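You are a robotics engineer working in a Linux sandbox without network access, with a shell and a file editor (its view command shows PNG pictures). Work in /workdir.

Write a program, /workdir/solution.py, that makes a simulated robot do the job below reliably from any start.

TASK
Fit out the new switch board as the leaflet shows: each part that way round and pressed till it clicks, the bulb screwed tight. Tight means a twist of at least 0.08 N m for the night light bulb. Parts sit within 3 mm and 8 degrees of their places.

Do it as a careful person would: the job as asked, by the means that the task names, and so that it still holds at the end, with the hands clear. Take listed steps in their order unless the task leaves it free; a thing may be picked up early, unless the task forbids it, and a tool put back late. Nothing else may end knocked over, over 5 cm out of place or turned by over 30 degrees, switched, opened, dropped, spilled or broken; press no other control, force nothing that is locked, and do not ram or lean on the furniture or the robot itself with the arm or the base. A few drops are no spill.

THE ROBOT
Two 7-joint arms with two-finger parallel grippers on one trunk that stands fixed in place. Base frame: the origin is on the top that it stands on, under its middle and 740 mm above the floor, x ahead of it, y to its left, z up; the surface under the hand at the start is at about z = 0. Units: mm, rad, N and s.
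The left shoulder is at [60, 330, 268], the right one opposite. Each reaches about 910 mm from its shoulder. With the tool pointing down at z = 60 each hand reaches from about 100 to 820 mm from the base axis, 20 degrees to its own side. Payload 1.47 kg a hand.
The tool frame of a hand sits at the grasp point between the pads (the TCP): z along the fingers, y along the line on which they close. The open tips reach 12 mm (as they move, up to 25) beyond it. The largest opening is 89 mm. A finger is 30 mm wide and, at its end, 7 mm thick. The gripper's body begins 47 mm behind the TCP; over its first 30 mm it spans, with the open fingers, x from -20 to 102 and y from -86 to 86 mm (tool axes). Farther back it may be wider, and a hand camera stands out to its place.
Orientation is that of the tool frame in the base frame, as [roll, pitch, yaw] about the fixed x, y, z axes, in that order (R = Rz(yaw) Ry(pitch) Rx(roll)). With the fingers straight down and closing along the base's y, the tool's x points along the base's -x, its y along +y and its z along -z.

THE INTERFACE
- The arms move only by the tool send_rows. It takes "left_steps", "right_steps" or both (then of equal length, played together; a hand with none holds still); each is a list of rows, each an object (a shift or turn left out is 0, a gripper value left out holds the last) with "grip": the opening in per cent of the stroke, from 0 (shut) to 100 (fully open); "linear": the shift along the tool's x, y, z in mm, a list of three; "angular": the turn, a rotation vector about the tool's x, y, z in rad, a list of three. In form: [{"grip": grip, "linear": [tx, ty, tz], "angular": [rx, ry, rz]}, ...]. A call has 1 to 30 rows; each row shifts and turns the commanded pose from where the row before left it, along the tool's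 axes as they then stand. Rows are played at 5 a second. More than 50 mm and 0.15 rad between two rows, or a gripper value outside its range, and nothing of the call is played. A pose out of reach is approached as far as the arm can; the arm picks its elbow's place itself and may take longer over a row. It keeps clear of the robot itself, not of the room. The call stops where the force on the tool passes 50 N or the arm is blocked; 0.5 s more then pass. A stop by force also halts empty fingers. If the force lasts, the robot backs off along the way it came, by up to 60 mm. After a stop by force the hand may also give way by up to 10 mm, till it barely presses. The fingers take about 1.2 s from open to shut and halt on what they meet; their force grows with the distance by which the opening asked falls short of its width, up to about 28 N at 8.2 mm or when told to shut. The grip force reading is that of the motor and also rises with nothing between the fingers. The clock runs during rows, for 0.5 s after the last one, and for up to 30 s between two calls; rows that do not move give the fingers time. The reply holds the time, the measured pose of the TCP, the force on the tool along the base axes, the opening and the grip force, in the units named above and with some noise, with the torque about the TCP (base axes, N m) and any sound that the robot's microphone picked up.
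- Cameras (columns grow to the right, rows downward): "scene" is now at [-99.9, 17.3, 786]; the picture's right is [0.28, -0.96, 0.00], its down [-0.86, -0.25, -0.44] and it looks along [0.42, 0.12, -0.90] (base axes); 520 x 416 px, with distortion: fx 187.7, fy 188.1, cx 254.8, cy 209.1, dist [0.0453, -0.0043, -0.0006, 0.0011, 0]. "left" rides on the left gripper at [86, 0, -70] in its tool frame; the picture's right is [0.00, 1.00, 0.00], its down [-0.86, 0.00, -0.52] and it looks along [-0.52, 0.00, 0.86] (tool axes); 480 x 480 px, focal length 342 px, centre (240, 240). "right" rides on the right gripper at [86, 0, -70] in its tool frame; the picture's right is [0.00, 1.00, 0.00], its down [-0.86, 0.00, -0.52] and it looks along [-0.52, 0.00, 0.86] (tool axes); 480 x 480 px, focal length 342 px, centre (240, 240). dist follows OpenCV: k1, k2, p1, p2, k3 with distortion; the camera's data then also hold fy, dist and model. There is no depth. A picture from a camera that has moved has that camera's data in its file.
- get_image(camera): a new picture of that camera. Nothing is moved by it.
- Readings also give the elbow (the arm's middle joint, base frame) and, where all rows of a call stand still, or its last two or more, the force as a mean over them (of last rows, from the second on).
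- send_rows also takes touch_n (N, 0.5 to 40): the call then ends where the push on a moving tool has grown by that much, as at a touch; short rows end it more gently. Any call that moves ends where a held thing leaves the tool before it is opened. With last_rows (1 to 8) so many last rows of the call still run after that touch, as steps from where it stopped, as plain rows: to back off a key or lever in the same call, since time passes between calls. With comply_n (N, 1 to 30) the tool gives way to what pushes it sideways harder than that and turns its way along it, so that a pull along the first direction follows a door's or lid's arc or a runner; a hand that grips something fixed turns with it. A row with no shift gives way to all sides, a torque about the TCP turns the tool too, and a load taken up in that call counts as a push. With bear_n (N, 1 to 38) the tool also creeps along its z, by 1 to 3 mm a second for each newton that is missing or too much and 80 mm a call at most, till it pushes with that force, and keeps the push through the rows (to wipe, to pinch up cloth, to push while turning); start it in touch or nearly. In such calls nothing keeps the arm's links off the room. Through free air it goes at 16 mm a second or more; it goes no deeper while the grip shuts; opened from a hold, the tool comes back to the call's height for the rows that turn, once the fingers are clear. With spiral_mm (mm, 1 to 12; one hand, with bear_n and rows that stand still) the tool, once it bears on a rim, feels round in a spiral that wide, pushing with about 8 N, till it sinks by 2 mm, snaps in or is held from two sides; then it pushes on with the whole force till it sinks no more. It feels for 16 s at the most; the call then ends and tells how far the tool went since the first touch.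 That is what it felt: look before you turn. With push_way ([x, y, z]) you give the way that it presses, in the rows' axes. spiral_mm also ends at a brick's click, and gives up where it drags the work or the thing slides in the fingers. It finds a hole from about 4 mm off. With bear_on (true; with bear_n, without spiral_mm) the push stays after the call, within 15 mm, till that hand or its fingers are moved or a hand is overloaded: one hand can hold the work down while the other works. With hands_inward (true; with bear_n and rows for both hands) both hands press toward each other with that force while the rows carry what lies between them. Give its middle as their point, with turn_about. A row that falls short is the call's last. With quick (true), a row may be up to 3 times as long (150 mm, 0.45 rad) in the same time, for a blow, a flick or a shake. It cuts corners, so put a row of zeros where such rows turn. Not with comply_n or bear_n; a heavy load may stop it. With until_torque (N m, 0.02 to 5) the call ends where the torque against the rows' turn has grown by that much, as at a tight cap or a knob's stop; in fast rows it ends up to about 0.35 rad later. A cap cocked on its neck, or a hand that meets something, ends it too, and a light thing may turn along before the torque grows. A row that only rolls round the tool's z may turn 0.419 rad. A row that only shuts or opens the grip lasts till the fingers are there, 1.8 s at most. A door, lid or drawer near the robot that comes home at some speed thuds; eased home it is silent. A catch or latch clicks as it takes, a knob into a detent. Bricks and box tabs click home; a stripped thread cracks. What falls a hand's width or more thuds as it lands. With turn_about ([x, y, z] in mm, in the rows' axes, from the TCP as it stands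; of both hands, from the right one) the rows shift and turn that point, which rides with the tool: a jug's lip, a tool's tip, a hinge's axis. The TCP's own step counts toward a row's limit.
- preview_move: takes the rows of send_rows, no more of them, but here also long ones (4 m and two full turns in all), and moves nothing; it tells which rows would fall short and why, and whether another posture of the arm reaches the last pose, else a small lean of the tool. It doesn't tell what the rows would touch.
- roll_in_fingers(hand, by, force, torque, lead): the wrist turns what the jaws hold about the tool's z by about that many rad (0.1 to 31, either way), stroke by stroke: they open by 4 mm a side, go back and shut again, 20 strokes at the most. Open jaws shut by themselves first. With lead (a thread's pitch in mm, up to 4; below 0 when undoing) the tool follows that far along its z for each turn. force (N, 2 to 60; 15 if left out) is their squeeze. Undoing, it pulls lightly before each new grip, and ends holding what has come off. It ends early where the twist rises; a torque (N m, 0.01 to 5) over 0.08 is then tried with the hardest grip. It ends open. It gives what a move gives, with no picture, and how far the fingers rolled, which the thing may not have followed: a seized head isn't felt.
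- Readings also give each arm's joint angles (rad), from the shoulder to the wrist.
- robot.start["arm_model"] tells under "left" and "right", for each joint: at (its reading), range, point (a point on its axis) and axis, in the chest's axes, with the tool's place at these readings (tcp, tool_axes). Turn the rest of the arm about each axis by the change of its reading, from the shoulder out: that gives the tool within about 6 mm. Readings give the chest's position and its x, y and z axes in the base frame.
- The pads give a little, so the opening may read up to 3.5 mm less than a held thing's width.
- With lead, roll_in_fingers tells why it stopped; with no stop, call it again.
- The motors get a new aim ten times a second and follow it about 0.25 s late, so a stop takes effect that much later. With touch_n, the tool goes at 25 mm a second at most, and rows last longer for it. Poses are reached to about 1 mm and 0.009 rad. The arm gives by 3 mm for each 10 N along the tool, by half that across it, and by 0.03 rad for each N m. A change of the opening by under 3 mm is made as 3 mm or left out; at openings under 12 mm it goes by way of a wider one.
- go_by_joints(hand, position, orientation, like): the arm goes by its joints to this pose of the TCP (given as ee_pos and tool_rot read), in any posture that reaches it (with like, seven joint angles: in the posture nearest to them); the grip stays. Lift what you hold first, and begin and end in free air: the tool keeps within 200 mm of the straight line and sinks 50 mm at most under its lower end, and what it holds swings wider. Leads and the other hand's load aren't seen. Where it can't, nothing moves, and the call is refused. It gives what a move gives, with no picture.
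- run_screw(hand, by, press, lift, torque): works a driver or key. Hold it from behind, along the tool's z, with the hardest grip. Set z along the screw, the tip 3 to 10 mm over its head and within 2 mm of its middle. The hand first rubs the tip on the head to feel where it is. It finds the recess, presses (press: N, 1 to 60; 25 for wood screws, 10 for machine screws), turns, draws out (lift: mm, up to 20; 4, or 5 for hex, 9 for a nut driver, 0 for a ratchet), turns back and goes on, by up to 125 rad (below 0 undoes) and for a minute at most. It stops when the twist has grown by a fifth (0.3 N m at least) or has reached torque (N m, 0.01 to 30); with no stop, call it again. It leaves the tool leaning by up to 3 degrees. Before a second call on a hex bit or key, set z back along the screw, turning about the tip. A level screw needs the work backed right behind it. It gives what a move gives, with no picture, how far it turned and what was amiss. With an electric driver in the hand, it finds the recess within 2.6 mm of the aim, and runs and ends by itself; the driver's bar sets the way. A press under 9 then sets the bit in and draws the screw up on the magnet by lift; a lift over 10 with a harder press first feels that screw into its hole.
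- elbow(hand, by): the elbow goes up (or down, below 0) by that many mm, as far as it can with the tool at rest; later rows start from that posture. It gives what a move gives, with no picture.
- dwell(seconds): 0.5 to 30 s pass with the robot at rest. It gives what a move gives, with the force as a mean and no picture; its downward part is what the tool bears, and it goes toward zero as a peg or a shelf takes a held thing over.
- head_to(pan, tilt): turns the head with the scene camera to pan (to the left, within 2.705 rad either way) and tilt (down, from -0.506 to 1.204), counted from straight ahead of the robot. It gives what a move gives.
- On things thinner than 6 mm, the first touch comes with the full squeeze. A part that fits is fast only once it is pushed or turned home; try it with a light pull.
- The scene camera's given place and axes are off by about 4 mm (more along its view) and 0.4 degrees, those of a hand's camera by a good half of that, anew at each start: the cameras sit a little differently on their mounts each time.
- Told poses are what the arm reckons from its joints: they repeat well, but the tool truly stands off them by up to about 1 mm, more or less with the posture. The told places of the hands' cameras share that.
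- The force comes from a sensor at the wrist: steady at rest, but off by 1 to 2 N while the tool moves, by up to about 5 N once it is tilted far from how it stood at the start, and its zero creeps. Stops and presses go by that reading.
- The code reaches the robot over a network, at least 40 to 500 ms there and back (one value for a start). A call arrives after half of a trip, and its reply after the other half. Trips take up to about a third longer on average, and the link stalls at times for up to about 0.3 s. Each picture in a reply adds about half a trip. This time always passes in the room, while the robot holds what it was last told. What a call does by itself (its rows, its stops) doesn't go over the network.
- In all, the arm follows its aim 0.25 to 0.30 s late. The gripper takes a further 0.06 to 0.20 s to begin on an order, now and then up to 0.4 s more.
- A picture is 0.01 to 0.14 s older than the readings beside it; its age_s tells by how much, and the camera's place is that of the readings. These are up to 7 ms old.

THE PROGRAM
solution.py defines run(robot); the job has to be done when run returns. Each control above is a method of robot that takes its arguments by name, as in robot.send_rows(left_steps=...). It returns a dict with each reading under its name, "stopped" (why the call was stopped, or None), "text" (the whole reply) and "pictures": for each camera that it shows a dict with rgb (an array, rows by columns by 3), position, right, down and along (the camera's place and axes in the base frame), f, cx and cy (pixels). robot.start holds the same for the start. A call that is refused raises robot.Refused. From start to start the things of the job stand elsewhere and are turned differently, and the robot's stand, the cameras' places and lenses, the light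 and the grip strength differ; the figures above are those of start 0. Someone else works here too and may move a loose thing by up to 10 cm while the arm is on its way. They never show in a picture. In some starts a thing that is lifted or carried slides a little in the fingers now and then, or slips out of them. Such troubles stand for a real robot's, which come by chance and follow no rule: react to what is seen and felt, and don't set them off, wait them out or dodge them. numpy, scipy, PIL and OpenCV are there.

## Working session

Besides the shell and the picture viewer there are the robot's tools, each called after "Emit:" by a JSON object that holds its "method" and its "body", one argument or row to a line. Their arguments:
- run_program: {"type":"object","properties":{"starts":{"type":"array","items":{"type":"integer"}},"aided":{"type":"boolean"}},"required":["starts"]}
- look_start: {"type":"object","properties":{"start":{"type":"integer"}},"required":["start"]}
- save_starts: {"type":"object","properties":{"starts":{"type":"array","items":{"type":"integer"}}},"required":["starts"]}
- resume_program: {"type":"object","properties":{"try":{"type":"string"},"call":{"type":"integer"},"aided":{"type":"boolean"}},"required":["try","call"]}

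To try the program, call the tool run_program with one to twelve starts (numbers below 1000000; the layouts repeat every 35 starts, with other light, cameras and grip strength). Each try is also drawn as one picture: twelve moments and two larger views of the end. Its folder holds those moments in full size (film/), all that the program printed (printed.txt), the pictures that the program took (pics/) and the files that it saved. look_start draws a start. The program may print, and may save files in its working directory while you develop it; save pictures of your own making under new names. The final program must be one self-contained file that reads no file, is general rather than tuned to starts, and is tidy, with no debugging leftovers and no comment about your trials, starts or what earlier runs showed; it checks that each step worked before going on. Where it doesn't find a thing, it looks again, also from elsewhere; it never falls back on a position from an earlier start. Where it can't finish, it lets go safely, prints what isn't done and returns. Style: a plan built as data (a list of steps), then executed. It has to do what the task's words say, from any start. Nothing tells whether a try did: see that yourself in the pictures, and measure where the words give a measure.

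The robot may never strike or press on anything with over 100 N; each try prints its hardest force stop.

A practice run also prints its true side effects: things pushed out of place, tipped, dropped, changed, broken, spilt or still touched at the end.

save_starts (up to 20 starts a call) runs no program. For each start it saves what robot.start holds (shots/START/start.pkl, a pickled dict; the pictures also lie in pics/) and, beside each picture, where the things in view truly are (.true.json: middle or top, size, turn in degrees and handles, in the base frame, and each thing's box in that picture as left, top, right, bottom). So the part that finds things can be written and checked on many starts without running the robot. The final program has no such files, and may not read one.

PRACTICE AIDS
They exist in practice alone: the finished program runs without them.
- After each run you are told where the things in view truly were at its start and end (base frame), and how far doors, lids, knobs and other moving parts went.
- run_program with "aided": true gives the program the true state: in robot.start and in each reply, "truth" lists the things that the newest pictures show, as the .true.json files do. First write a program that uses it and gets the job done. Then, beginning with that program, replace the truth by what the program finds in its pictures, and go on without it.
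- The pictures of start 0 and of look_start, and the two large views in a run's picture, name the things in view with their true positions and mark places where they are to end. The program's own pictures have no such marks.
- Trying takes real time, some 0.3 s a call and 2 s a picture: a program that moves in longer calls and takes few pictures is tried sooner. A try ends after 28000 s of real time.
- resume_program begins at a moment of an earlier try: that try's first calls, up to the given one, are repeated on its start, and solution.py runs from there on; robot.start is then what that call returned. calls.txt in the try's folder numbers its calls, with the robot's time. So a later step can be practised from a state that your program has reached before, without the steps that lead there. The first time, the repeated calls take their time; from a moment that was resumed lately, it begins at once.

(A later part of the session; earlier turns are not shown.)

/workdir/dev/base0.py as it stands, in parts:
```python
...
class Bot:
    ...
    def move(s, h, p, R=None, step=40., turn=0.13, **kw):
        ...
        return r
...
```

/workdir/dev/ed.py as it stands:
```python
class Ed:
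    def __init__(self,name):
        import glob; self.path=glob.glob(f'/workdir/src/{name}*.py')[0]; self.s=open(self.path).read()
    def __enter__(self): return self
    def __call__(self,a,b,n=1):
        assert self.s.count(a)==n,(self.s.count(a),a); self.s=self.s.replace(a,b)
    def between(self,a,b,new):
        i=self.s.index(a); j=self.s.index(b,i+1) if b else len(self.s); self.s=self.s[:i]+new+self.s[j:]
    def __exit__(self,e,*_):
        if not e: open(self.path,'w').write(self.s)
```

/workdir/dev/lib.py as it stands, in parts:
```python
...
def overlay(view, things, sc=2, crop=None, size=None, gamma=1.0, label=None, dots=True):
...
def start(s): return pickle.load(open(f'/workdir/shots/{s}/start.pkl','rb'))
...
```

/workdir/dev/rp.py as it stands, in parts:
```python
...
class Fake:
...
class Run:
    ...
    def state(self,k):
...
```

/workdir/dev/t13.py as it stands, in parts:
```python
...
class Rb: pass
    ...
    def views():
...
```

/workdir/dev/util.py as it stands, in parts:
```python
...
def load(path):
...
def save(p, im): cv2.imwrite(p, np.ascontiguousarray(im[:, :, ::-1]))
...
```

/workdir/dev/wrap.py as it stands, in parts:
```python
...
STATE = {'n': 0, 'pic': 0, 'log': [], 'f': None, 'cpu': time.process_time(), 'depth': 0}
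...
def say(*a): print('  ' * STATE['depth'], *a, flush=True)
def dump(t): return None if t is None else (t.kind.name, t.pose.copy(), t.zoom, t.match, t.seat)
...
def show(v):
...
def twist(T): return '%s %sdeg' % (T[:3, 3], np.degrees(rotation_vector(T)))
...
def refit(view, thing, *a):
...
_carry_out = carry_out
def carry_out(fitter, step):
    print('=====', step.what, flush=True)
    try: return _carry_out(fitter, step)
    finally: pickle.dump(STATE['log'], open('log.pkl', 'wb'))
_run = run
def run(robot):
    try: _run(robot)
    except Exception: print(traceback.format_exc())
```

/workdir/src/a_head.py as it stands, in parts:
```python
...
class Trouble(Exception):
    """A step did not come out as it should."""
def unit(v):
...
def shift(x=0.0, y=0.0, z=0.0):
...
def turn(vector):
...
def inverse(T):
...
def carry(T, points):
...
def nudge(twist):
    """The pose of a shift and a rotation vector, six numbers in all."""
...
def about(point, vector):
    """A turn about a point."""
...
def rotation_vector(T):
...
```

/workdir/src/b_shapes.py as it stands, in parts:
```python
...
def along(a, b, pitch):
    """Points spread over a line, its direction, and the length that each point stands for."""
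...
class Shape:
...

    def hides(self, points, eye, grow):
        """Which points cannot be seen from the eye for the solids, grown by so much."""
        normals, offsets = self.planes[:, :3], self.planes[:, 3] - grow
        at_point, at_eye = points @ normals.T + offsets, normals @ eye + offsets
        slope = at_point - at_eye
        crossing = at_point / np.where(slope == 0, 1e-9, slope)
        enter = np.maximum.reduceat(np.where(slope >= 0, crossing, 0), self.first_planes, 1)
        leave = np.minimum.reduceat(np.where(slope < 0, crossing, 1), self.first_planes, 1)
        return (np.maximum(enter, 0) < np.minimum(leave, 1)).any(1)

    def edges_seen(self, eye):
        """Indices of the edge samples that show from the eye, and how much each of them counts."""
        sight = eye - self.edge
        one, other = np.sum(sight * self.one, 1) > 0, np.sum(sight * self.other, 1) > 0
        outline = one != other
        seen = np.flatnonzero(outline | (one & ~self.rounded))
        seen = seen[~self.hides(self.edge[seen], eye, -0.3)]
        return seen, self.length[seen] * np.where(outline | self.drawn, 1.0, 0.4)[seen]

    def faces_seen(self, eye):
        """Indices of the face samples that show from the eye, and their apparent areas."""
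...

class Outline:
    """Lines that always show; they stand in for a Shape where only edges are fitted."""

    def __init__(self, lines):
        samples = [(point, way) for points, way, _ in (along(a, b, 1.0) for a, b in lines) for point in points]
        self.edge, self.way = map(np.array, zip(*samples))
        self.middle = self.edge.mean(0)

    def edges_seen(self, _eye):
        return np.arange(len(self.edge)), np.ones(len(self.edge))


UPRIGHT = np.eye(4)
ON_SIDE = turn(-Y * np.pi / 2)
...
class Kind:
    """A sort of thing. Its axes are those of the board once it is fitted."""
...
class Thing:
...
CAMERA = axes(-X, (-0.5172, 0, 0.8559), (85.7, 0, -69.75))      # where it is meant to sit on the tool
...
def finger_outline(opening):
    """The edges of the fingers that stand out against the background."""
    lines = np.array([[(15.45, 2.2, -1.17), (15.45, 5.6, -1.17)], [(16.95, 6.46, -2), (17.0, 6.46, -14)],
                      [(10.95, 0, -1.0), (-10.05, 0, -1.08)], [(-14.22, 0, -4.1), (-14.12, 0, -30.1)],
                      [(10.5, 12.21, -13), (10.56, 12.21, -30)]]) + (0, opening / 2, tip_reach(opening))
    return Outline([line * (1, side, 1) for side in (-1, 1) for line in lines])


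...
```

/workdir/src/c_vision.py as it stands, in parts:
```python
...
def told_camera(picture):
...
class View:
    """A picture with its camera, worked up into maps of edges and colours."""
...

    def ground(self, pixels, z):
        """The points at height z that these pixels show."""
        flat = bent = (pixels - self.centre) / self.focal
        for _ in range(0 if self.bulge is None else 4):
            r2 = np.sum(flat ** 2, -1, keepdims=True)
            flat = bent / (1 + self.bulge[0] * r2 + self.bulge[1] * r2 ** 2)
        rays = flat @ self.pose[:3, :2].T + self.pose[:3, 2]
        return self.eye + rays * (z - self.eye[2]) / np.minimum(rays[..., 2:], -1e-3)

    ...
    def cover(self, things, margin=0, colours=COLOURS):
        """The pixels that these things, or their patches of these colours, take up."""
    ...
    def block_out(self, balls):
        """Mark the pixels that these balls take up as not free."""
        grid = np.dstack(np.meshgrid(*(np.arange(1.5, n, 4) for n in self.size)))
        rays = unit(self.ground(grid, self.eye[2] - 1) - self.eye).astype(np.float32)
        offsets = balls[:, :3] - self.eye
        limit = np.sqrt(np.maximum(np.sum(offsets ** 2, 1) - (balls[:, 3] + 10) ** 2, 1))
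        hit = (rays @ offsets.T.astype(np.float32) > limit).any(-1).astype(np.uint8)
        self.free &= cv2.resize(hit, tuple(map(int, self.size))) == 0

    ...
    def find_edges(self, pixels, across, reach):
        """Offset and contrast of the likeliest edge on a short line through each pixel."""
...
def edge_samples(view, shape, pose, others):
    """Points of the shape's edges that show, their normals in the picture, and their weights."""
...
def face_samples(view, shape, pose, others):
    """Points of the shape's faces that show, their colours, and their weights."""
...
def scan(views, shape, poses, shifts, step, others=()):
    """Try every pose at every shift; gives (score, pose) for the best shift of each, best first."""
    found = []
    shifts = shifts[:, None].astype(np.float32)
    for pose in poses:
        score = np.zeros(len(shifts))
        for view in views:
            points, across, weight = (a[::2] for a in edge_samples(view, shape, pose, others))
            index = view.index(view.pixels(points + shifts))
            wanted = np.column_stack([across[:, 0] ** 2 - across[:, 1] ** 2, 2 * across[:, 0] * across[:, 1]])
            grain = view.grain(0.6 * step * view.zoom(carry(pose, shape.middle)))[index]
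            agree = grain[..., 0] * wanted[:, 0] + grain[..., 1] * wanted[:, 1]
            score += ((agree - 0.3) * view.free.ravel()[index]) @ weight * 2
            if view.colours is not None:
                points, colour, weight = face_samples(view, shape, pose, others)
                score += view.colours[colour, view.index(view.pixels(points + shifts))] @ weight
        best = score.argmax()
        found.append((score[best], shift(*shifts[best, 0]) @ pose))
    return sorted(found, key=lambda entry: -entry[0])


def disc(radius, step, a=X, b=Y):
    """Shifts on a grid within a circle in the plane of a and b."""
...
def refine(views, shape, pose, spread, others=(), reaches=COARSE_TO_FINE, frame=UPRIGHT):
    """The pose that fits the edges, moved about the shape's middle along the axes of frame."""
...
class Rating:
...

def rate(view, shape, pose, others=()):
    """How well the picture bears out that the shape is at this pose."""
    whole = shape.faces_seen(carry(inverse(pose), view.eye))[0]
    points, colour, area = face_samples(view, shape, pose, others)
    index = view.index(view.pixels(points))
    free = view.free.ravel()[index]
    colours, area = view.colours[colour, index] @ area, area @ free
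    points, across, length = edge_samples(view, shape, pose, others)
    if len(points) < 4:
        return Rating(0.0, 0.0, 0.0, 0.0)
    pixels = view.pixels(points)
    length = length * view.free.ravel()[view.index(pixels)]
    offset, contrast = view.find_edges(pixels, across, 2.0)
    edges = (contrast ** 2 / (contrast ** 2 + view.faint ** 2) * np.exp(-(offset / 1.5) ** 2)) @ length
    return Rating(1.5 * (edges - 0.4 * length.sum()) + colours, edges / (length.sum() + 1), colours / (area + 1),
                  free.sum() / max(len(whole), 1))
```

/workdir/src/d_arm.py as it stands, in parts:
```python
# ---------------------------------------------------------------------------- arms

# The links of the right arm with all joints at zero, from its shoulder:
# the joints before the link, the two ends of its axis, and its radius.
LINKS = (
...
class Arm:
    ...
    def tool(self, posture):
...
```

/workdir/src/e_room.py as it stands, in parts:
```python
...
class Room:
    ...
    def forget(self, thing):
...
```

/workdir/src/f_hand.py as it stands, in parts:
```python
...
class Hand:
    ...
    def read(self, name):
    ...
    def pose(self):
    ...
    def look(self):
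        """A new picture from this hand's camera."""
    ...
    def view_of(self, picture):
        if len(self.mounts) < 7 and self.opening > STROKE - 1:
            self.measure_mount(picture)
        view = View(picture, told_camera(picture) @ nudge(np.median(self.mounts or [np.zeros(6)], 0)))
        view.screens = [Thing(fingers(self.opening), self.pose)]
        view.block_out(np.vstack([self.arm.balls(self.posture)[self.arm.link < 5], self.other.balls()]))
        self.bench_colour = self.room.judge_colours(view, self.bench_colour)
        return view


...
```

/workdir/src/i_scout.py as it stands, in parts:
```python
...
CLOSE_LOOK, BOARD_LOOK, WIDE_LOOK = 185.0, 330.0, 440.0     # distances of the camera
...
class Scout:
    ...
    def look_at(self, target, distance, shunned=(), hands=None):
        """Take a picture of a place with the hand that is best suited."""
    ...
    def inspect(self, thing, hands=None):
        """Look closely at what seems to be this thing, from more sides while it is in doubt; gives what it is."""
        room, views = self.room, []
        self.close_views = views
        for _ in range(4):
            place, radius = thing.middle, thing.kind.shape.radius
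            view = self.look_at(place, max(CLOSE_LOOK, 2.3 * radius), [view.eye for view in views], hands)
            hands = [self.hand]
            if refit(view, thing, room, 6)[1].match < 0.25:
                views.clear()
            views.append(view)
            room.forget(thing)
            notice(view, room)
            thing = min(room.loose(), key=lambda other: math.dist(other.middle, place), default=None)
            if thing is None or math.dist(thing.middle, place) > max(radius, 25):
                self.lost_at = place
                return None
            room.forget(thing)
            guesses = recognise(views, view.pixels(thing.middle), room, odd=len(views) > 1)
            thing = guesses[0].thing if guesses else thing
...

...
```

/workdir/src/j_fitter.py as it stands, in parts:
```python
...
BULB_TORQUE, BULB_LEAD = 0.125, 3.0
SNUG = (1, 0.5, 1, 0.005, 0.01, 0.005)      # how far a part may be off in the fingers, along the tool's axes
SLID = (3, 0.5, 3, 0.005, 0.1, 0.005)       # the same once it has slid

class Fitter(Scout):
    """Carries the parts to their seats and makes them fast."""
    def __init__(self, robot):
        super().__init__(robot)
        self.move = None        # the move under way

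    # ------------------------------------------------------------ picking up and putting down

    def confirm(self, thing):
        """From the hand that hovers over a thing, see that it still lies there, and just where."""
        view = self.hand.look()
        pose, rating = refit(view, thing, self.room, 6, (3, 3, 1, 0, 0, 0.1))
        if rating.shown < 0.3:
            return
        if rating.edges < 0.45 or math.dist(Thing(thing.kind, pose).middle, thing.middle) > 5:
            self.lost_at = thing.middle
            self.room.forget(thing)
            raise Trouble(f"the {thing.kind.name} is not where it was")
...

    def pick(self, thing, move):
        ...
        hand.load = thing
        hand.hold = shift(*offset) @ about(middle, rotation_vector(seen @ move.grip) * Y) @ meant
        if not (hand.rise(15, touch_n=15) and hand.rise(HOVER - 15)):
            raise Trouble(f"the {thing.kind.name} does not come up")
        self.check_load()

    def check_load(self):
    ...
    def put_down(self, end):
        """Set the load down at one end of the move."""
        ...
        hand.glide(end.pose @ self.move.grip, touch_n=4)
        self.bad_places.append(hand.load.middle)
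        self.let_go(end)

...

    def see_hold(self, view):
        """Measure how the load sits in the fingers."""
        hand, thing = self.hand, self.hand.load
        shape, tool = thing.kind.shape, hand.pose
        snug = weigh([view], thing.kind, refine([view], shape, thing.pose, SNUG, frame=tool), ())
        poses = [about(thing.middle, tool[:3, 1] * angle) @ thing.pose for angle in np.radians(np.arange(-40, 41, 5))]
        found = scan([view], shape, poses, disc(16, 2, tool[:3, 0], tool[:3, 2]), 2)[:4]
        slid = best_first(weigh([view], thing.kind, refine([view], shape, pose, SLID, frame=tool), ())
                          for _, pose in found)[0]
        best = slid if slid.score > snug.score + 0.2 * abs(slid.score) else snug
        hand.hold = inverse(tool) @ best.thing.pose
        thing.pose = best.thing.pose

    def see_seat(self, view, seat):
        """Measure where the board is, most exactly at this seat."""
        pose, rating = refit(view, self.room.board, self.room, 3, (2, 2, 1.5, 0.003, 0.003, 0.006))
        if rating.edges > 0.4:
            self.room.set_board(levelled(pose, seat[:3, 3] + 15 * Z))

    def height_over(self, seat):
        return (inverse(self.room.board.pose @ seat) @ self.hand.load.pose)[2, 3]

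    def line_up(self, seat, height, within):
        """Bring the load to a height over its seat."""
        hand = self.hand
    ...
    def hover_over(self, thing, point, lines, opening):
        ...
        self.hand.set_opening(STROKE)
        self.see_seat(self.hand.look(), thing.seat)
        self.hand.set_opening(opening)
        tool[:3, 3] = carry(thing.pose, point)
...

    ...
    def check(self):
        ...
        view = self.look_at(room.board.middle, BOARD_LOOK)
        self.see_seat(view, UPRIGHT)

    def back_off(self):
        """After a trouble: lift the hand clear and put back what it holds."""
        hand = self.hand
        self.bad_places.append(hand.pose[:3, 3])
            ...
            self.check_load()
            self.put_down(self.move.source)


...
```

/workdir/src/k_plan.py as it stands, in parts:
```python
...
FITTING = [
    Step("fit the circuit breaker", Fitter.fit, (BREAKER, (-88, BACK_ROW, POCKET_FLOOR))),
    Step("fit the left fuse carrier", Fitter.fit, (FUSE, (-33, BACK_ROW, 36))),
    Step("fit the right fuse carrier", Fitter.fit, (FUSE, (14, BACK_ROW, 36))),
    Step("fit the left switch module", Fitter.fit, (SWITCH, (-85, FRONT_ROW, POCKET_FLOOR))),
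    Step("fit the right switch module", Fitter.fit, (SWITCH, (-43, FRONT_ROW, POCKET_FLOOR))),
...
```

View /workdir/v/a.png

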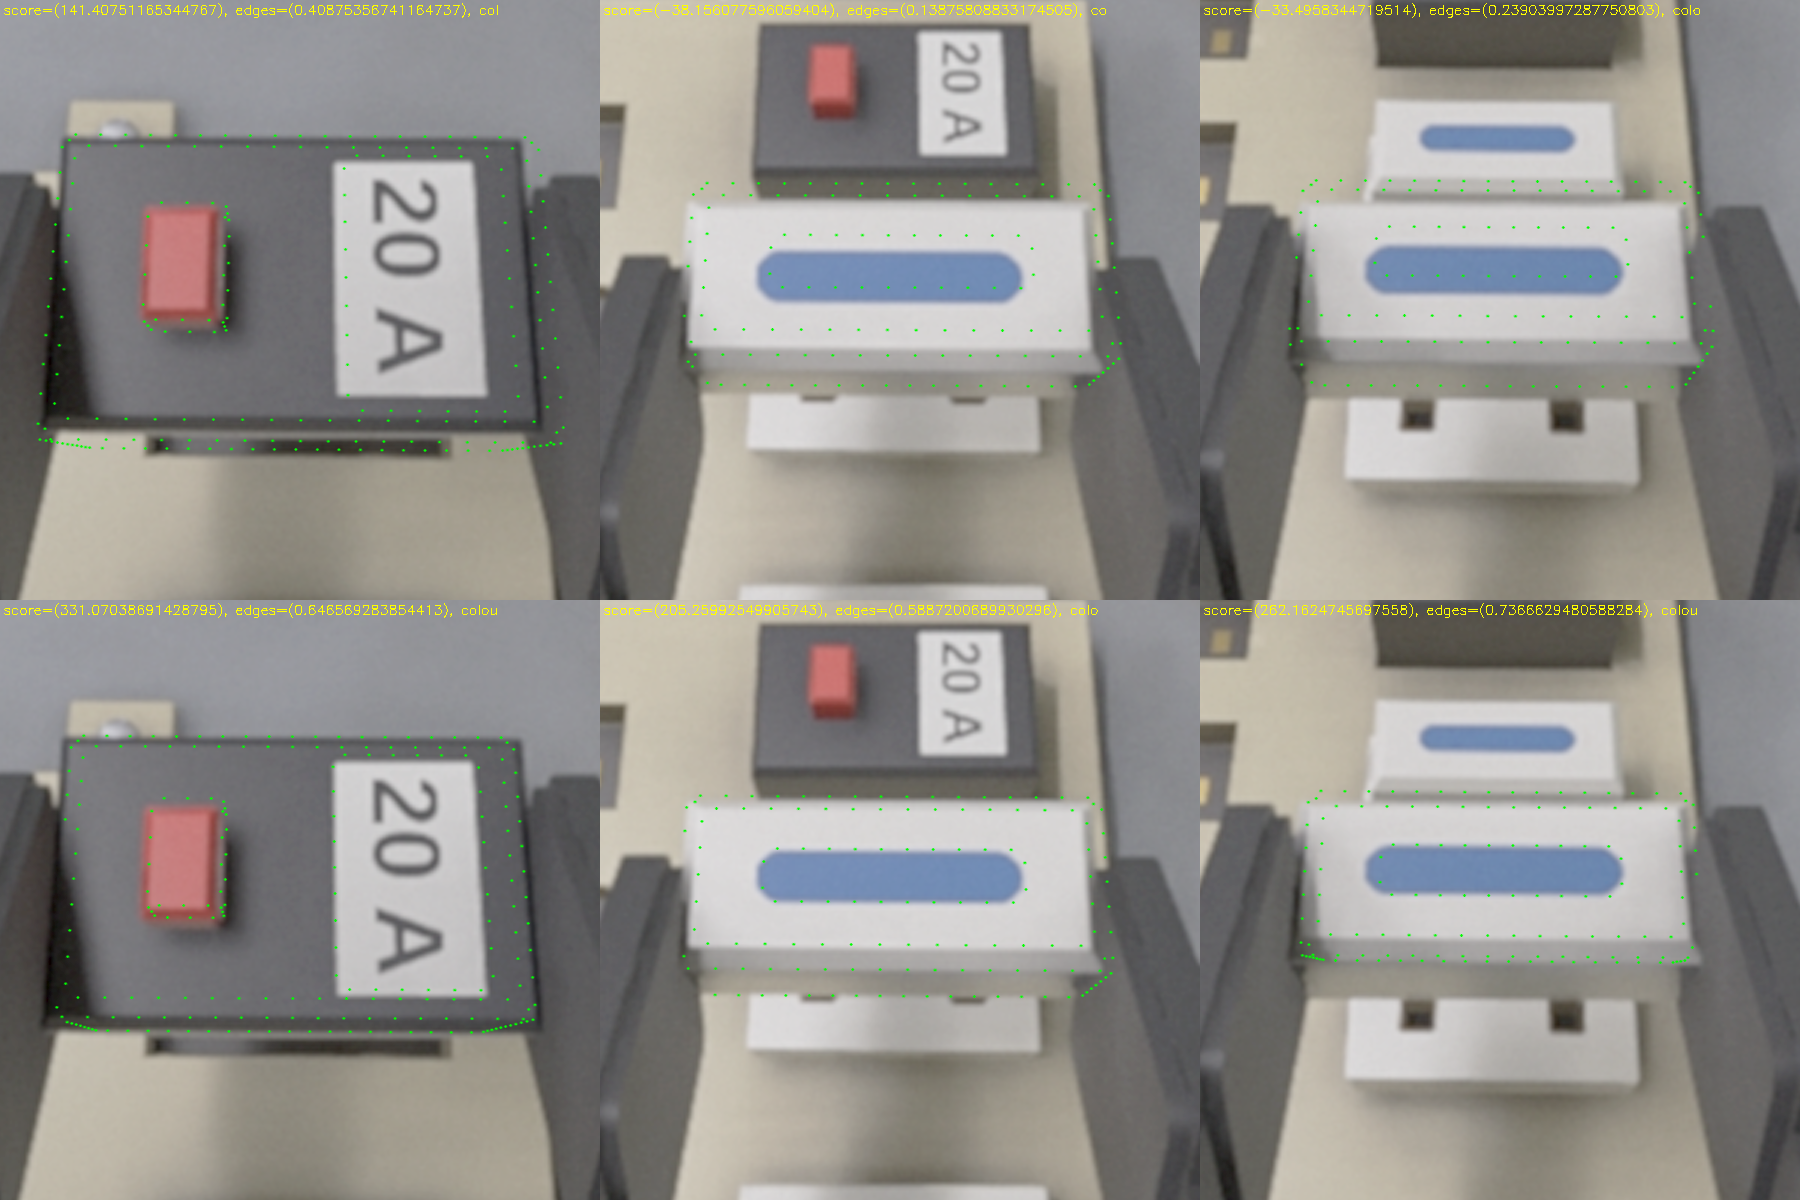

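```bash
cd /workdir/dev; cat > t18.py <<'EOF'
from rp import *
r=Run(12); ims=[]
tw=lambda T:(T[:3,3],np.degrees(rotation_vector(T)))
for k in (12,13,14,15,18,19,20,21,24,25,26,27):
    f,v=r.state(k); h=f.hand; e=r.log[k-1]
    d=inverse(h.pose)@told_camera(e['picture'])@inverse(CAMERA)
    o=finger_outline(h.opening); v.screens=[]
    p=refine([v],o,h.pose,[2,2,2,0,0,0],frame=h.pose)
    print(k,*tw(d),h.opening,'fingers',tw(inverse(h.pose)@p)[0])
    if k in(14,20,25): ims.append(overlay(v,[Thing(Kind('f',o),h.pose)],2,carry(h.pose,(0,0,10)),900,gamma=.5)[250:650])
print(np.array(h.mounts)*[1,1,1,57,57,57])
Image.fromarray(np.vstack(ims)).save('../v/a.png')
EOF
python3 t18.py
```

```text
12 [0.63 0.76 0.82] [-0.07 -0.   -0.14] 88.7 fingers [0.61 0.8  0.84]
13 [-0.   -0.39  0.75] [ 0.06 -0.01 -0.04] 88.7 fingers [ 0.01 -0.4   0.88]
14 [-1.   -0.83  0.26] [ 0.15 -0.02 -0.02] 56.1 fingers [-1.43 -0.73  1.27]
15 [-1.09 -0.75 -0.22] [0.08 0.02 0.06] 56.1 fingers [-1.55 -0.67  0.84]
18 [-0.28 -0.86  0.6 ] [ 0.06  0.01 -0.1 ] 88.7 fingers [-0.28 -0.85  0.61]
19 [ 1.04  0.21 -0.12] [-0.07  0.06  0.01] 88.7 fingers [ 1.02  0.19 -0.12]
20 [-0.99 -1.25  0.25] [0.07 0.07 0.09] 48.0 fingers [-1.52 -1.06  1.44]
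21 [-0.84 -0.65  0.19] [ 0.13 -0.04  0.02] 48.0 fingers [-1.37 -0.52  1.34]
24 [ 0.62 -0.47  0.37] [ 0.01  0.06 -0.09] 88.7 fingers [ 0.62 -0.47  0.37]
25 [ 0.8   0.72 -0.35] [-0.12  0.06  0.03] 88.7 fingers [ 0.79  0.69 -0.28]
26 [-0.98 -0.76 -0.42] [ 0.06  0.   -0.01] 48.0 fingers [-1.53 -0.67  0.73]
27 [-1.   -0.94  0.15] [0.08 0.01 0.05] 48.0 fingers [-1.46 -0.82  1.19]
[[-1.47  2.46 -2.63 -0.07 -0.07 -0.25]
 [-1.51  2.48 -2.63 -0.06 -0.04 -0.24]
 [-1.37  2.43 -2.61 -0.08 -0.11 -0.24]
 [-1.48  2.43 -2.6  -0.09 -0.07 -0.24]
 [-1.41  2.48 -2.6  -0.06 -0.07 -0.23]
 [-1.39  2.46 -2.65 -0.09 -0.1  -0.24]
 [-1.49  2.46 -2.63 -0.07 -0.05 -0.24]]
```

View /workdir/v/a.png

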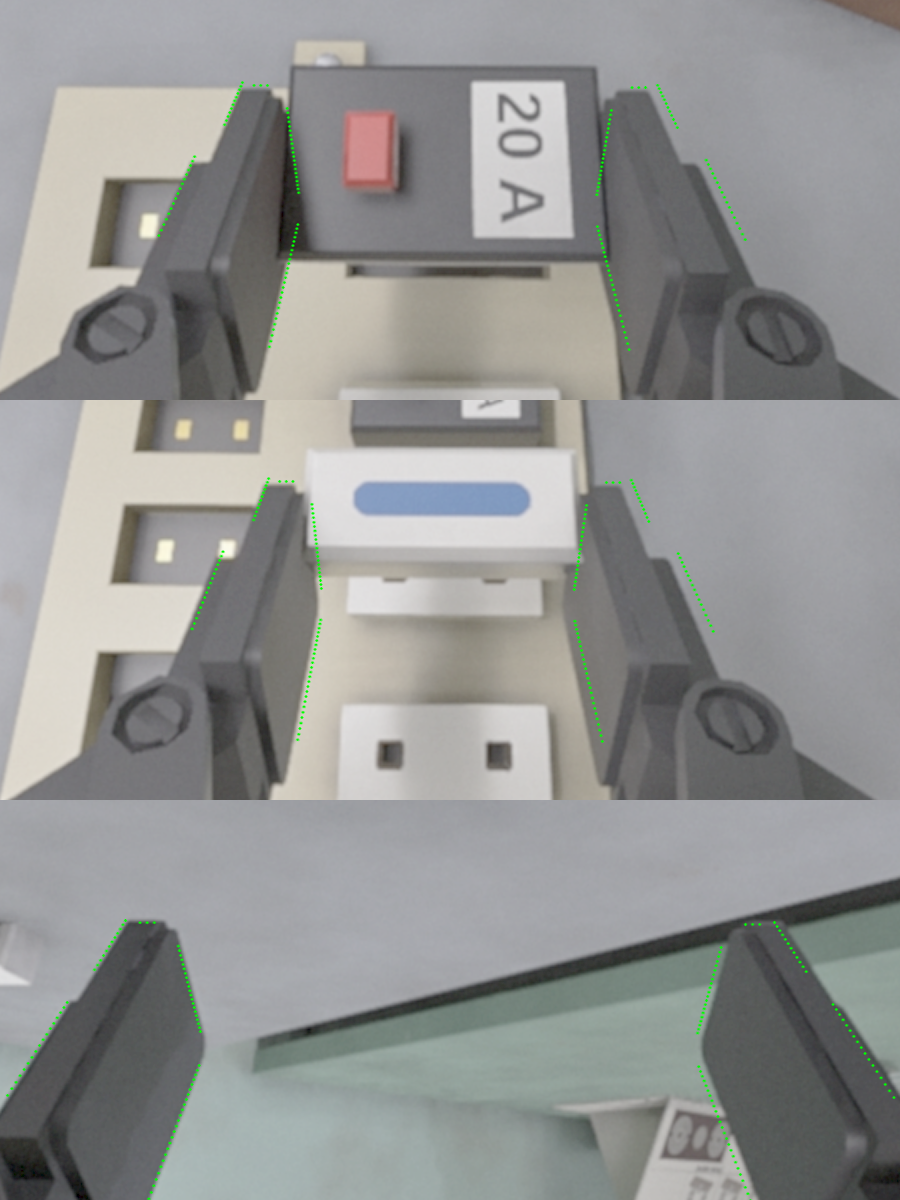

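```bash
cd /workdir/dev; cat > t18.py <<'EOF'
from rp import *
r=Run(12); ims=[]; f=Fitter(Fake(r.st)); h=f.hand
for k,e in enumerate(r.log[:42]):
    if e['camera']!='left': continue
    f.link.reading=e['reading']; T=told_camera(e['picture'])@inverse(CAMERA)
    print(k+1,h.pose[:3,3],'base',T[:3,3]-h.pose[:3,3],'tool',(inverse(h.pose)@T)[:3,3],'cam',carry(inverse(h.pose),e['picture']['position']),np.degrees(rotation_vector(T@inverse(h.pose))),'fk',h.arm.tool(h.posture)[:3,3]-h.pose[:3,3])
EOF
python3 t18.py; cat ../runs/012_start0/pics/039_left.json
```

```text
2 [334.5 509.9 359.7] base [-0.94  0.48 -0.72] tool [0.94 0.48 0.72] cam [ 86.5    0.29 -69.2 ] [0.08 0.11 0.06] fk [-0.09  0.26  0.43]
4 [334.5 509.6 369.7] base [-0.89  0.81 -0.26] tool [0.89 0.81 0.26] cam [ 86.5    0.59 -69.6 ] [0.1  0.07 0.06] fk [ 0.45 -0.51  0.  ]
6 [479.2 243.5 377.4] base [-0.72  0.68 -0.44] tool [-0.04 -0.99  0.44] cam [ 85.55  -1.03 -69.44] [0.15 0.02 0.12] fk [0.35 0.75 0.54]
8 [379.1 102.9 345. ] base [-0.88  0.89 -0.36] tool [-0.89  0.89  0.35] cam [ 84.94   0.57 -69.23] [0.11 0.04 0.18] fk [-0.28 -0.09 -0.14]
9 [140.4 -53.4 344.4] base [-0.47  0.98 -0.4 ] tool [0.47 0.98 0.4 ] cam [ 86.01   0.8  -69.54] [0.03 0.13 0.1 ] fk [0.09 0.47 0.36]
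10 [649.2 271.4 344.7] base [-0.53  0.88 -0.69] tool [0.99 0.25 0.69] cam [ 86.55   0.06 -69.24] [0.11 0.06 0.1 ] fk [ 0.24  0.12 -0.42]
11 [393.8 541.2 344.9] base [-0.69  0.9  -0.55] tool [0.69 0.9  0.55] cam [ 86.25   0.76 -69.37] [0.09 0.11 0.02] fk [0.03 0.25 0.05]
12 [411.  500.8 114.6] base [-0.63  0.77 -0.82] tool [0.63 0.76 0.82] cam [ 86.33   0.47 -68.92] [ 0.07 -0.    0.14] fk [0.29 0.38 0.12]
13 [418.7 504.1  93.1] base [-0.54  0.27 -0.59] tool [-0.   -0.39  0.75] cam [ 85.71  -0.38 -68.98] [ 0.07  0.03 -0.  ] fk [0.31 0.27 0.35]
14 [450.1 220.4 111.9] base [-0.87  0.3  -0.96] tool [-1.   -0.83  0.26] cam [ 84.72  -0.67 -69.46] [0.04 0.07 0.13] fk [0.07 0.26 0.06]
15 [449.7 217.5  76.9] base [-1.12 -0.07 -0.74] tool [-1.09 -0.75 -0.22] cam [ 84.58  -0.56 -70.  ] [0.09 0.05 0.03] fk [ 0.35 -0.14  0.43]
16 [769.  205.8 102.1] base [-0.81  0.38 -0.66] tool [-0.48 -0.84  0.55] cam [ 85.17  -0.8  -69.27] [0.09 0.03 0.08] fk [0.32 0.19 0.22]
17 [795.4 228.9  93.5] base [-0.62  0.67 -0.39] tool [-0.61 -0.74  0.24] cam [ 85.17  -0.74 -69.41] [0.09 0.08 0.13] fk [ 0.01 -0.53  0.3 ]
18 [590.8 401.8 108.1] base [-0.81  0.42 -0.6 ] tool [-0.28 -0.86  0.6 ] cam [ 85.41  -0.94 -69.16] [0.05 0.04 0.1 ] fk [ 0.28 -0.21  0.3 ]
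19 [588.8 416.6  96.8] base [-0.74  0.55 -0.53] tool [ 1.04  0.21 -0.12] cam [ 86.66   0.13 -69.96] [0.08 0.03 0.04] fk [0.24 0.12 0.16]
20 [404.  172.9 118.2] base [-1.17  0.6  -0.94] tool [-0.99 -1.25  0.25] cam [ 84.62  -1.03 -69.6 ] [0.13 0.03 0.  ] fk [0.13 0.58 0.12]
21 [405.9 174.1  77.8] base [-0.72  0.2  -0.78] tool [-0.84 -0.65  0.19] cam [ 84.91  -0.47 -69.51] [0.04 0.09 0.09] fk [0.58 0.39 0.26]
22 [422.4 191.2 145. ] base [-0.98  0.45 -0.41] tool [-1.01  0.37  0.41] cam [ 84.71   0.19 -69.32] [0.   0.02 0.11] fk [0.43 0.66 0.21]
23 [570.9 631.6 110.1] base [-1.09  0.57 -0.23] tool [-1.18  0.37  0.22] cam [ 84.56   0.28 -69.48] [0.03 0.02 0.07] fk [-0.1 -0.4 -0.9]
24 [575.2 616.8 108.3] base [-0.47  0.62 -0.37] tool [ 0.62 -0.47  0.37] cam [ 86.25  -0.59 -69.47] [0.06 0.01 0.09] fk [ 0.1  -0.25  0.04]
25 [556.  625.4  93.4] base [-0.87  0.71 -0.1 ] tool [ 0.8   0.72 -0.35] cam [ 86.42   0.61 -70.19] [0.12 0.06 0.04] fk [-0.23  0.03 -0.05]
26 [373.7 141.5 121.6] base [-1.14 -0.07 -0.63] tool [-0.98 -0.76 -0.42] cam [ 84.72  -0.7  -70.17] [0.02 0.02 0.05] fk [0.29 0.11 0.43]
27 [375.3 144.8  91.2] base [-1.08  0.25 -0.83] tool [-1.   -0.94  0.15] cam [ 84.69  -0.77 -69.61] [0.07 0.06 0.03] fk [ 0.18 -0.03  0.09]
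28 [389.  157.8 145. ] base [-0.63  0.47 -0.52] tool [-0.78  0.11  0.52] cam [ 85.06   0.   -69.06] [0.09 0.08 0.08] fk [-0.06 -0.12 -0.19]
29 [397.  156.6 139.4] base [-0.64  0.97 -0.7 ] tool [0.63 0.97 0.71] cam [ 86.28   0.75 -69.1 ] [0.04 0.04 0.11] fk [-0.01  0.46 -0.43]
30 [251.7 172.9 345.5] base [-0.75  1.01 -0.54] tool [0.75 1.01 0.54] cam [ 86.3    0.85 -69.4 ] [0.06 0.13 0.06] fk [0.5  0.62 0.54]
31 [-101.4  143.5  298.2] base [-0.7   0.81 -0.44] tool [0.8  0.81 0.21] cam [ 86.31   0.69 -69.78] [0.03 0.16 0.06] fk [ 0.45 -0.04 -0.01]
32 [620.  217.8 346.2] base [-0.83  0.77 -0.95] tool [0.04 1.13 0.95] cam [ 85.77   0.95 -68.77] [0.09 0.06 0.04] fk [ 0.13  0.19 -0.61]
33 [ 112.1 -138.6  345.2] base [-0.43  0.93 -0.73] tool [0.43 0.93 0.73] cam [ 86.04   0.69 -69.13] [0.03 0.07 0.14] fk [-0.18  0.18  0.02]
34 [363.4 484.7 345. ] base [-0.89  0.49 -0.61] tool [-0.89 -0.5   0.6 ] cam [ 84.81  -0.39 -69.15] [ 0.12 -0.    0.03] fk [0.15 0.29 0.05]
35 [519.5 723.9 344.9] base [-0.64  0.62 -0.57] tool [ 0.62 -0.64  0.57] cam [ 86.16  -0.79 -69.37] [0.13 0.01 0.11] fk [-0.39  0.38 -0.71]
36 [-114.3 -124.1  344.9] base [-0.66  0.9  -0.51] tool [-0.17  1.1   0.51] cam [ 85.62   0.95 -69.13] [0.11 0.   0.04] fk [ 0.55  0.53 -0.19]
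37 [409.5 -50.5 297.5] base [-0.73  1.13 -0.76] tool [-0.04  1.31  0.82] cam [ 85.73   1.19 -68.85] [ 0.07 -0.01  0.05] fk [0.21 0.11 0.43]
38 [152.1 411.9 344.9] base [-0.75  0.66 -0.39] tool [ 0.66 -0.75  0.39] cam [ 86.28  -0.67 -69.46] [0.06 0.08 0.01] fk [-0.31 -0.11 -0.05]
39 [207.6 140.9 298. ] base [-0.52  0.69 -0.59] tool [ 0.29 -0.85  0.53] cam [ 85.97  -1.02 -69.24] [0.07 0.05 0.13] fk [ 0.03 -0.1   0.34]
40 [ 72.4 -46.9 173.5] base [-0.92  0.43 -0.08] tool [-0.96  0.35  0.07] cam [ 84.78   0.25 -69.63] [-0.01  0.05  0.03] fk [ 0.44  0.49 -0.61]
41 [ 124.5 -150.7  345.8] base [-1.    0.66 -0.44] tool [-0.66  1.    0.44] cam [ 85.15   0.82 -69.17] [0.09 0.05 0.08] fk [-0.4   0.23  0.29]
42 [-170.9  130.3  345. ] base [-0.48  0.6  -0.45] tool [0.76 0.08 0.45] cam [ 86.26  -0.19 -69.54] [0.13 0.1  0.16] fk [ 0.14  0.05 -0.01]
{"position": [447.3, 218.4, 221.4], "right": [0.7093, -0.7049, -0.0024], "down": [-0.6575, -0.6605, -0.3627], "along": [0.2541, 0.2588, -0.9319], "f": 341.8, "cx": 240.0, "cy": 240.0, "age_s": 0.036}
```

```bash
cd /workdir/dev; cat > e1.py <<'EOF'
from ed import Ed
with Ed('b_') as e:
    e.between("    def hides(self, points, eye, grow):","    def edges_seen(self, eye):",'''    def meets(self, points, eye, grow):
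        """At what share of the way from the eye to each point the solids, grown by so much, are met."""
        normals, offsets = self.planes[:, :3], self.planes[:, 3] - grow
        at_eye, slope = normals @ eye + offsets, (points - eye) @ normals.T
        crossing = -at_eye / np.where(slope == 0, -1e-9, slope)
        enter = np.maximum.reduceat(np.where(slope <= 0, crossing, 0), self.first_planes, 1).clip(0)
        leave = np.minimum.reduceat(np.where(slope > 0, crossing, 1), self.first_planes, 1)
        return np.where(enter < np.minimum(leave, 1), enter, math.inf).min(1)

    def hides(self, points, eye, grow):
        return self.meets(points, eye, grow) < 1

''')
    e.between("class Outline:","UPRIGHT =",'''class Outline:
    """Points of edges that always show, and their directions; it stands in for a Shape without colours."""

    def __init__(self, edge, way):
        self.edge, self.way = np.array(edge), np.array(way)
        self.middle = self.edge.mean(0)

    def edges_seen(self, _eye):
        return np.arange(len(self.edge)), np.ones(len(self.edge))


''')
    e("    return Outline([line * (1, side, 1) for side in (-1, 1) for line in lines])",
'''    sampled = [along(*line * (1, side, 1), 1.0) for side in (-1, 1) for line in lines]
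    return Outline(*zip(*[(point, way) for points, way, _ in sampled for point in points]))''')
with Ed('c_') as e:
    e("            if view.colours is not None:","            if isinstance(shape, Shape):")
    e('''    def ground(self, pixels, z):
        """The points at height z that these pixels show."""
        flat''','''    def rays(self, pixels):
        flat''')
    e('''        rays = flat @ self.pose[:3, :2].T + self.pose[:3, 2]
''','''        return flat @ self.pose[:3, :2].T + self.pose[:3, 2]

    def ground(self, pixels, z):
        """The points at height z that these pixels show."""
        rays = self.rays(pixels)
''')
    e("rays = unit(self.ground(grid, self.eye[2] - 1) - self.eye).astype(np.float32)","rays = unit(self.rays(grid)).astype(np.float32)")
    e.between("def rate(view","\n\n\n# ------" if False else None,'''def edges_found(view, shape, pose, others=()):
    """How much of the shape's edges the picture has in the right places, and how much of them is in sight."""
    points, across, length = edge_samples(view, shape, pose, others)
    if len(points) < 4:
        return 0.0, 1.0
    pixels = view.pixels(points)
    length = length * view.free.ravel()[view.index(pixels)]
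    offset, contrast = view.find_edges(pixels, across, 2.0)
    return (contrast ** 2 / (contrast ** 2 + view.faint ** 2) * np.exp(-(offset / 1.5) ** 2)) @ length, length.sum() + 1


def rate(view, shape, pose, others=()):
    """How well the picture bears out that the shape is at this pose."""
    whole = shape.faces_seen(carry(inverse(pose), view.eye))[0]
    points, colour, area = face_samples(view, shape, pose, others)
    index = view.index(view.pixels(points))
    free = view.free.ravel()[index]
    colours = view.colours[colour, index] @ area
    edges, length = edges_found(view, shape, pose, others)
    return Rating(1.5 * (edges - 0.4 * length) + colours, edges / length, colours / (area @ free + 1),
                  free.sum() / max(len(whole), 1))


def imprint(view, thing):
    """All the edges that the picture shows on a thing, as an outline in the thing's frame."""
    rows, columns = np.nonzero(view.cover([thing], 2) & view.free & (view.contrast > view.faint))
    grain = view.grain(0)[view.index(np.column_stack([columns, rows]))]
    angle = np.arctan2(grain[:, 1], grain[:, 0]) / 2
    pixels, across = np.column_stack([columns, rows]), np.column_stack([np.cos(angle), np.sin(angle)])
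    offset, contrast = view.find_edges(pixels, across, 1.5)
    back = inverse(thing.pose)
    eye, far = carry(back, view.eye), carry(back, view.eye + 500 * view.rays(pixels + across * offset[:, None]))
    share = thing.kind.shape.meets(far, eye, 0.6)
    keep = (abs(offset) < 0.3) & (contrast > view.faint) & (share < 1)
    ways = (across[keep, ::-1] * (1, -1)) @ (back @ view.pose)[:3, :2].T
    return Outline(eye + (far - eye)[keep] * share[keep, None], ways)


''')
with Ed('f_') as e:
    e("view = View(picture, told_camera(picture) @ nudge(","view = View(picture, self.pose @ CAMERA @ nudge(")
with Ed('j_') as e:
    e("        self.move = None        # the move under way\n","        self.move = None        # the move under way\n        self.imprint = None     # how the load looked when it was gripped\n")
    e('''rotation_vector(seen @ move.grip) * Y) @ meant
''','''rotation_vector(seen @ move.grip) * Y) @ meant
        view = hand.look()
        thing.pose = refine([view], thing.kind.shape, hand.pose @ hand.hold, SNUG, frame=hand.pose)
        hand.hold, self.imprint = inverse(hand.pose) @ thing.pose, imprint(view, thing)
''')
    e.between("    def see_hold","    def see_seat",'''    def see_hold(self, view):
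        """See whether the load has slid in the fingers, and where to."""
        def agreement(pose):
            return np.divide(*edges_found(view, self.imprint, pose))

        hand, thing = self.hand, self.hand.load
        tool = hand.pose
        poses = [about(thing.middle, tool[:3, 1] * angle) @ thing.pose for angle in np.radians(np.arange(-24, 25, 6))]
        found = scan([view], self.imprint, poses, disc(18, 1.5, tool[:3, 0], tool[:3, 2]), 1.5)[:4]
        slid = max((refine([view], self.imprint, pose, SLID, frame=tool) for _, pose in found), key=agreement)
        say('agree %.2f %.2f' % (agreement(thing.pose), agreement(slid)), twist(inverse(thing.pose) @ slid), len(self.imprint.edge))
        if agreement(slid) > 1.3 * agreement(thing.pose):
            thing.pose, hand.hold = slid, inverse(tool) @ slid

    def stands_out(self, view, thing):
        """By how much a part that was set in is seen to stand out of its seat; None if it is not seen there."""
        shape, others = thing.kind.shape, self.room.others(thing)
        lifts = np.vstack([disc(1, 1) + Z * z for z in np.arange(-1, thing.kind.entry + 1)])
        pose = refine([view], shape, scan([view], shape, [thing.pose], lifts, 1, others)[0][1], IN_SEAT, others)
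        rating = rate(view, shape, pose, others)
        say('stands', rating, twist(inverse(thing.pose) @ pose))
        return pose[2, 3] - thing.pose[2, 3] if rating.match > 0.35 else None

''')
    e("SNUG = (1, 0.5, 1, 0.005, 0.01, 0.005)  ","SNUG = (0.3, 0.2, 0.3, 0, 0.002, 0)     ")
    e("SLID = (3, 0.5, 3, 0.005, 0.1, 0.005)       # the same once it has slid","SLID = (3, 0.2, 3, 0, 0.1, 0)               # the same once it has slid\nIN_SEAT = (0.5, 0.5, 2, 0.02, 0.02, 0.01)")
    e('''        self.see_seat(self.hand.look(), thing.seat)
''','''        view = self.hand.look()
        self.see_seat(view, thing.seat)
        if self.stands_out(view, thing) is None:
            self.lost_at = thing.middle
            self.room.forget(thing)
            raise Trouble(f"the {thing.kind.name} does not stand in its seat")
''')
    e('''        self.see_seat(view, UPRIGHT)
''','''        self.see_seat(view, UPRIGHT)
        for thing in room.things:
            if thing.seat is not None:
                self.stands_out(view, thing)
''')
    e("        self.bad_places.append(hand.load.middle)\n","")
    e('''            self.put_down(self.move.source)''','''            self.put_down(self.move.source)
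            self.bad_places.append(self.move.source.pose[:3, 3])''')
with Ed('i_') as e:
    e('''            view = self.look_at(place, max(CLOSE_LOOK, 2.3 * radius), [view.eye for view in views], hands)
            hands = [self.hand]
            if refit(view, thing, room, 6)[1].match < 0.25:
                views.clear()
            views.append(view)
            room.forget(thing)
''','''            try:
                view = self.look_at(place, max(CLOSE_LOOK, 2.3 * radius), [view.eye for view in views], hands)
            finally:
                room.forget(thing)
            hands = [self.hand]
            if refit(view, thing, room, 6)[1].match < 0.25:
                views.clear()
            views.append(view)
''')
EOF
python3 e1.py; tail -5 ../src/c_vision.py; head -3 ../src/d_arm.py
python3 - <<'EOF'
s=open('/workdir/dev/wrap.py').read()
s=s.replace('''    try: return _carry_out(fitter, step)
''','''    try:
        ok = _carry_out(fitter, step)
        if not ok: STATE['fails'] = STATE.get('fails', 0) + 1; print('FAILED', step.what)
        return ok or (step in FITTING and STATE['fails'] < 3)
''')
s=s.replace("def run(robot):\n","ATTEMPTS = 3\ndef run(robot):\n    pickle.dump({k: v for k, v in robot.start.items() if k != 'pictures'}, open('start.pkl', 'wb'))\n")
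s=s.replace("    except Exception: print(traceback.format_exc())","    except Exception: print(traceback.format_exc())\n    print('.' * 2500)")
open('/workdir/dev/wrap.py','w').write(s)
s=open('/workdir/dev/lib.py').read()
s+="\nsay=print\ndef twist(T): return '%s %sdeg' % (T[:3, 3].round(1), np.degrees(rotation_vector(T)).round(1))\n"
open('/workdir/dev/lib.py','w').write(s)
EOF
cat > t18.py <<'EOF'
from rp import *
r=Run(12); ims=[]
for k in (14,20,26):
    f,v=r.state(k); th=f.hand.load; c=th.middle; p=th.pose
    th.pose=refine([v],th.kind.shape,th.pose,SNUG,frame=f.hand.pose); print(twist(inverse(p)@th.pose))
    I=imprint(v,th); hold=inverse(f.hand.pose)@th.pose
    ims.append(overlay(v,[th],3,c,600,gamma=.6))
    f,v=r.state(k+1); th=f.hand.load; f.imprint=I; th.pose=f.hand.pose@hold@shift(2,0,-5)@turn(Y*.1); t0=time.time(); f.see_hold(v); print(time.time()-t0,twist(inverse(f.hand.pose@hold)@th.pose))
    ims.append(overlay(v,[Thing(Kind('i',I),th.pose)],3,th.middle,600,gamma=.6))
Image.fromarray(np.vstack([np.hstack(ims[::2]),np.hstack(ims[1::2])])).save('../v/a.png')
for k in (22,28):
    f,v=r.state(k)
    for t in f.room.things:
        if t.seat is not None: f.stands_out(v,t)
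EOF
python3 t18.py
```

```text
    keep = (abs(offset) < 0.3) & (contrast > view.faint) & (share < 1)
    ways = (across[keep, ::-1] * (1, -1)) @ (back @ view.pose)[:3, :2].T
    return Outline(eye + (far - eye)[keep] * share[keep, None], ways)


# ---------------------------------------------------------------------------- arms

# The links of the right arm with all joints at zero, from its shoulder:
[ 0.3 -0.1 -0.3] [-0.  -0.1 -0. ]deg
agree 0.29 0.83 [-2.3  0.   4.8] [ 0. -6. -0.]deg 1348
0.3362245559692383 [ 0.2  0.  -0. ] [ 0.  -0.2 -0. ]deg
[ 0.9 -0.  -0.5] [-0.   0.1  0. ]deg
agree 0.32 0.79 [-2.4 -0.   4.8] [ 0.  -6.1 -0. ]deg 425
0.11519289016723633 [ 0.1 -0.   0. ] [-0.  -0.3  0. ]deg
[ 0.8  0.1 -0.3] [-0.   0.1  0. ]deg
agree 0.30 0.80 [-2.5  0.   4.6] [-0.  -5.7  0. ]deg 704
0.1835920810699463 [ 0.   0.  -0.1] [-0. -0.  0.]deg
stands Rating(score=np.float64(352.21875920188126), edges=np.float64(0.7301861461597606), colours=np.float64(0.5859343644155506), shown=np.float64(0.8)) [ 0.3  1.1 -1.9] [0.1 0.5 0.1]deg
stands Rating(score=np.float64(284.84404843304293), edges=np.float64(0.8227714523403891), colours=np.float64(0.7734698512496193), shown=np.float64(1.0)) [ 0.8  0.8 -0.9] [-0.3  1.2  0. ]deg
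stands Rating(score=np.float64(408.6709852654533), edges=np.float64(0.7454930603948959), colours=np.float64(0.6744411124477427), shown=np.float64(0.8)) [-0.3  1.2 -2.2] [-0.1  0.8  0.1]deg
stands Rating(score=np.float64(242.9771853278118), edges=np.float64(0.6725771244148993), colours=np.float64(0.8521762440797052), shown=np.float64(1.0)) [ 0.1  1.6 -2.1] [ 0.2 -0.  -0.1]deg
stands Rating(score=np.float64(-9.383032332951302), edges=np.float64(0.3864240390198625), colours=np.float64(-0.025330286186829778), shown=np.float64(1.0)) [-0.1 -1.4  9.9] [-0.1 -0.1 -0. ]deg
```

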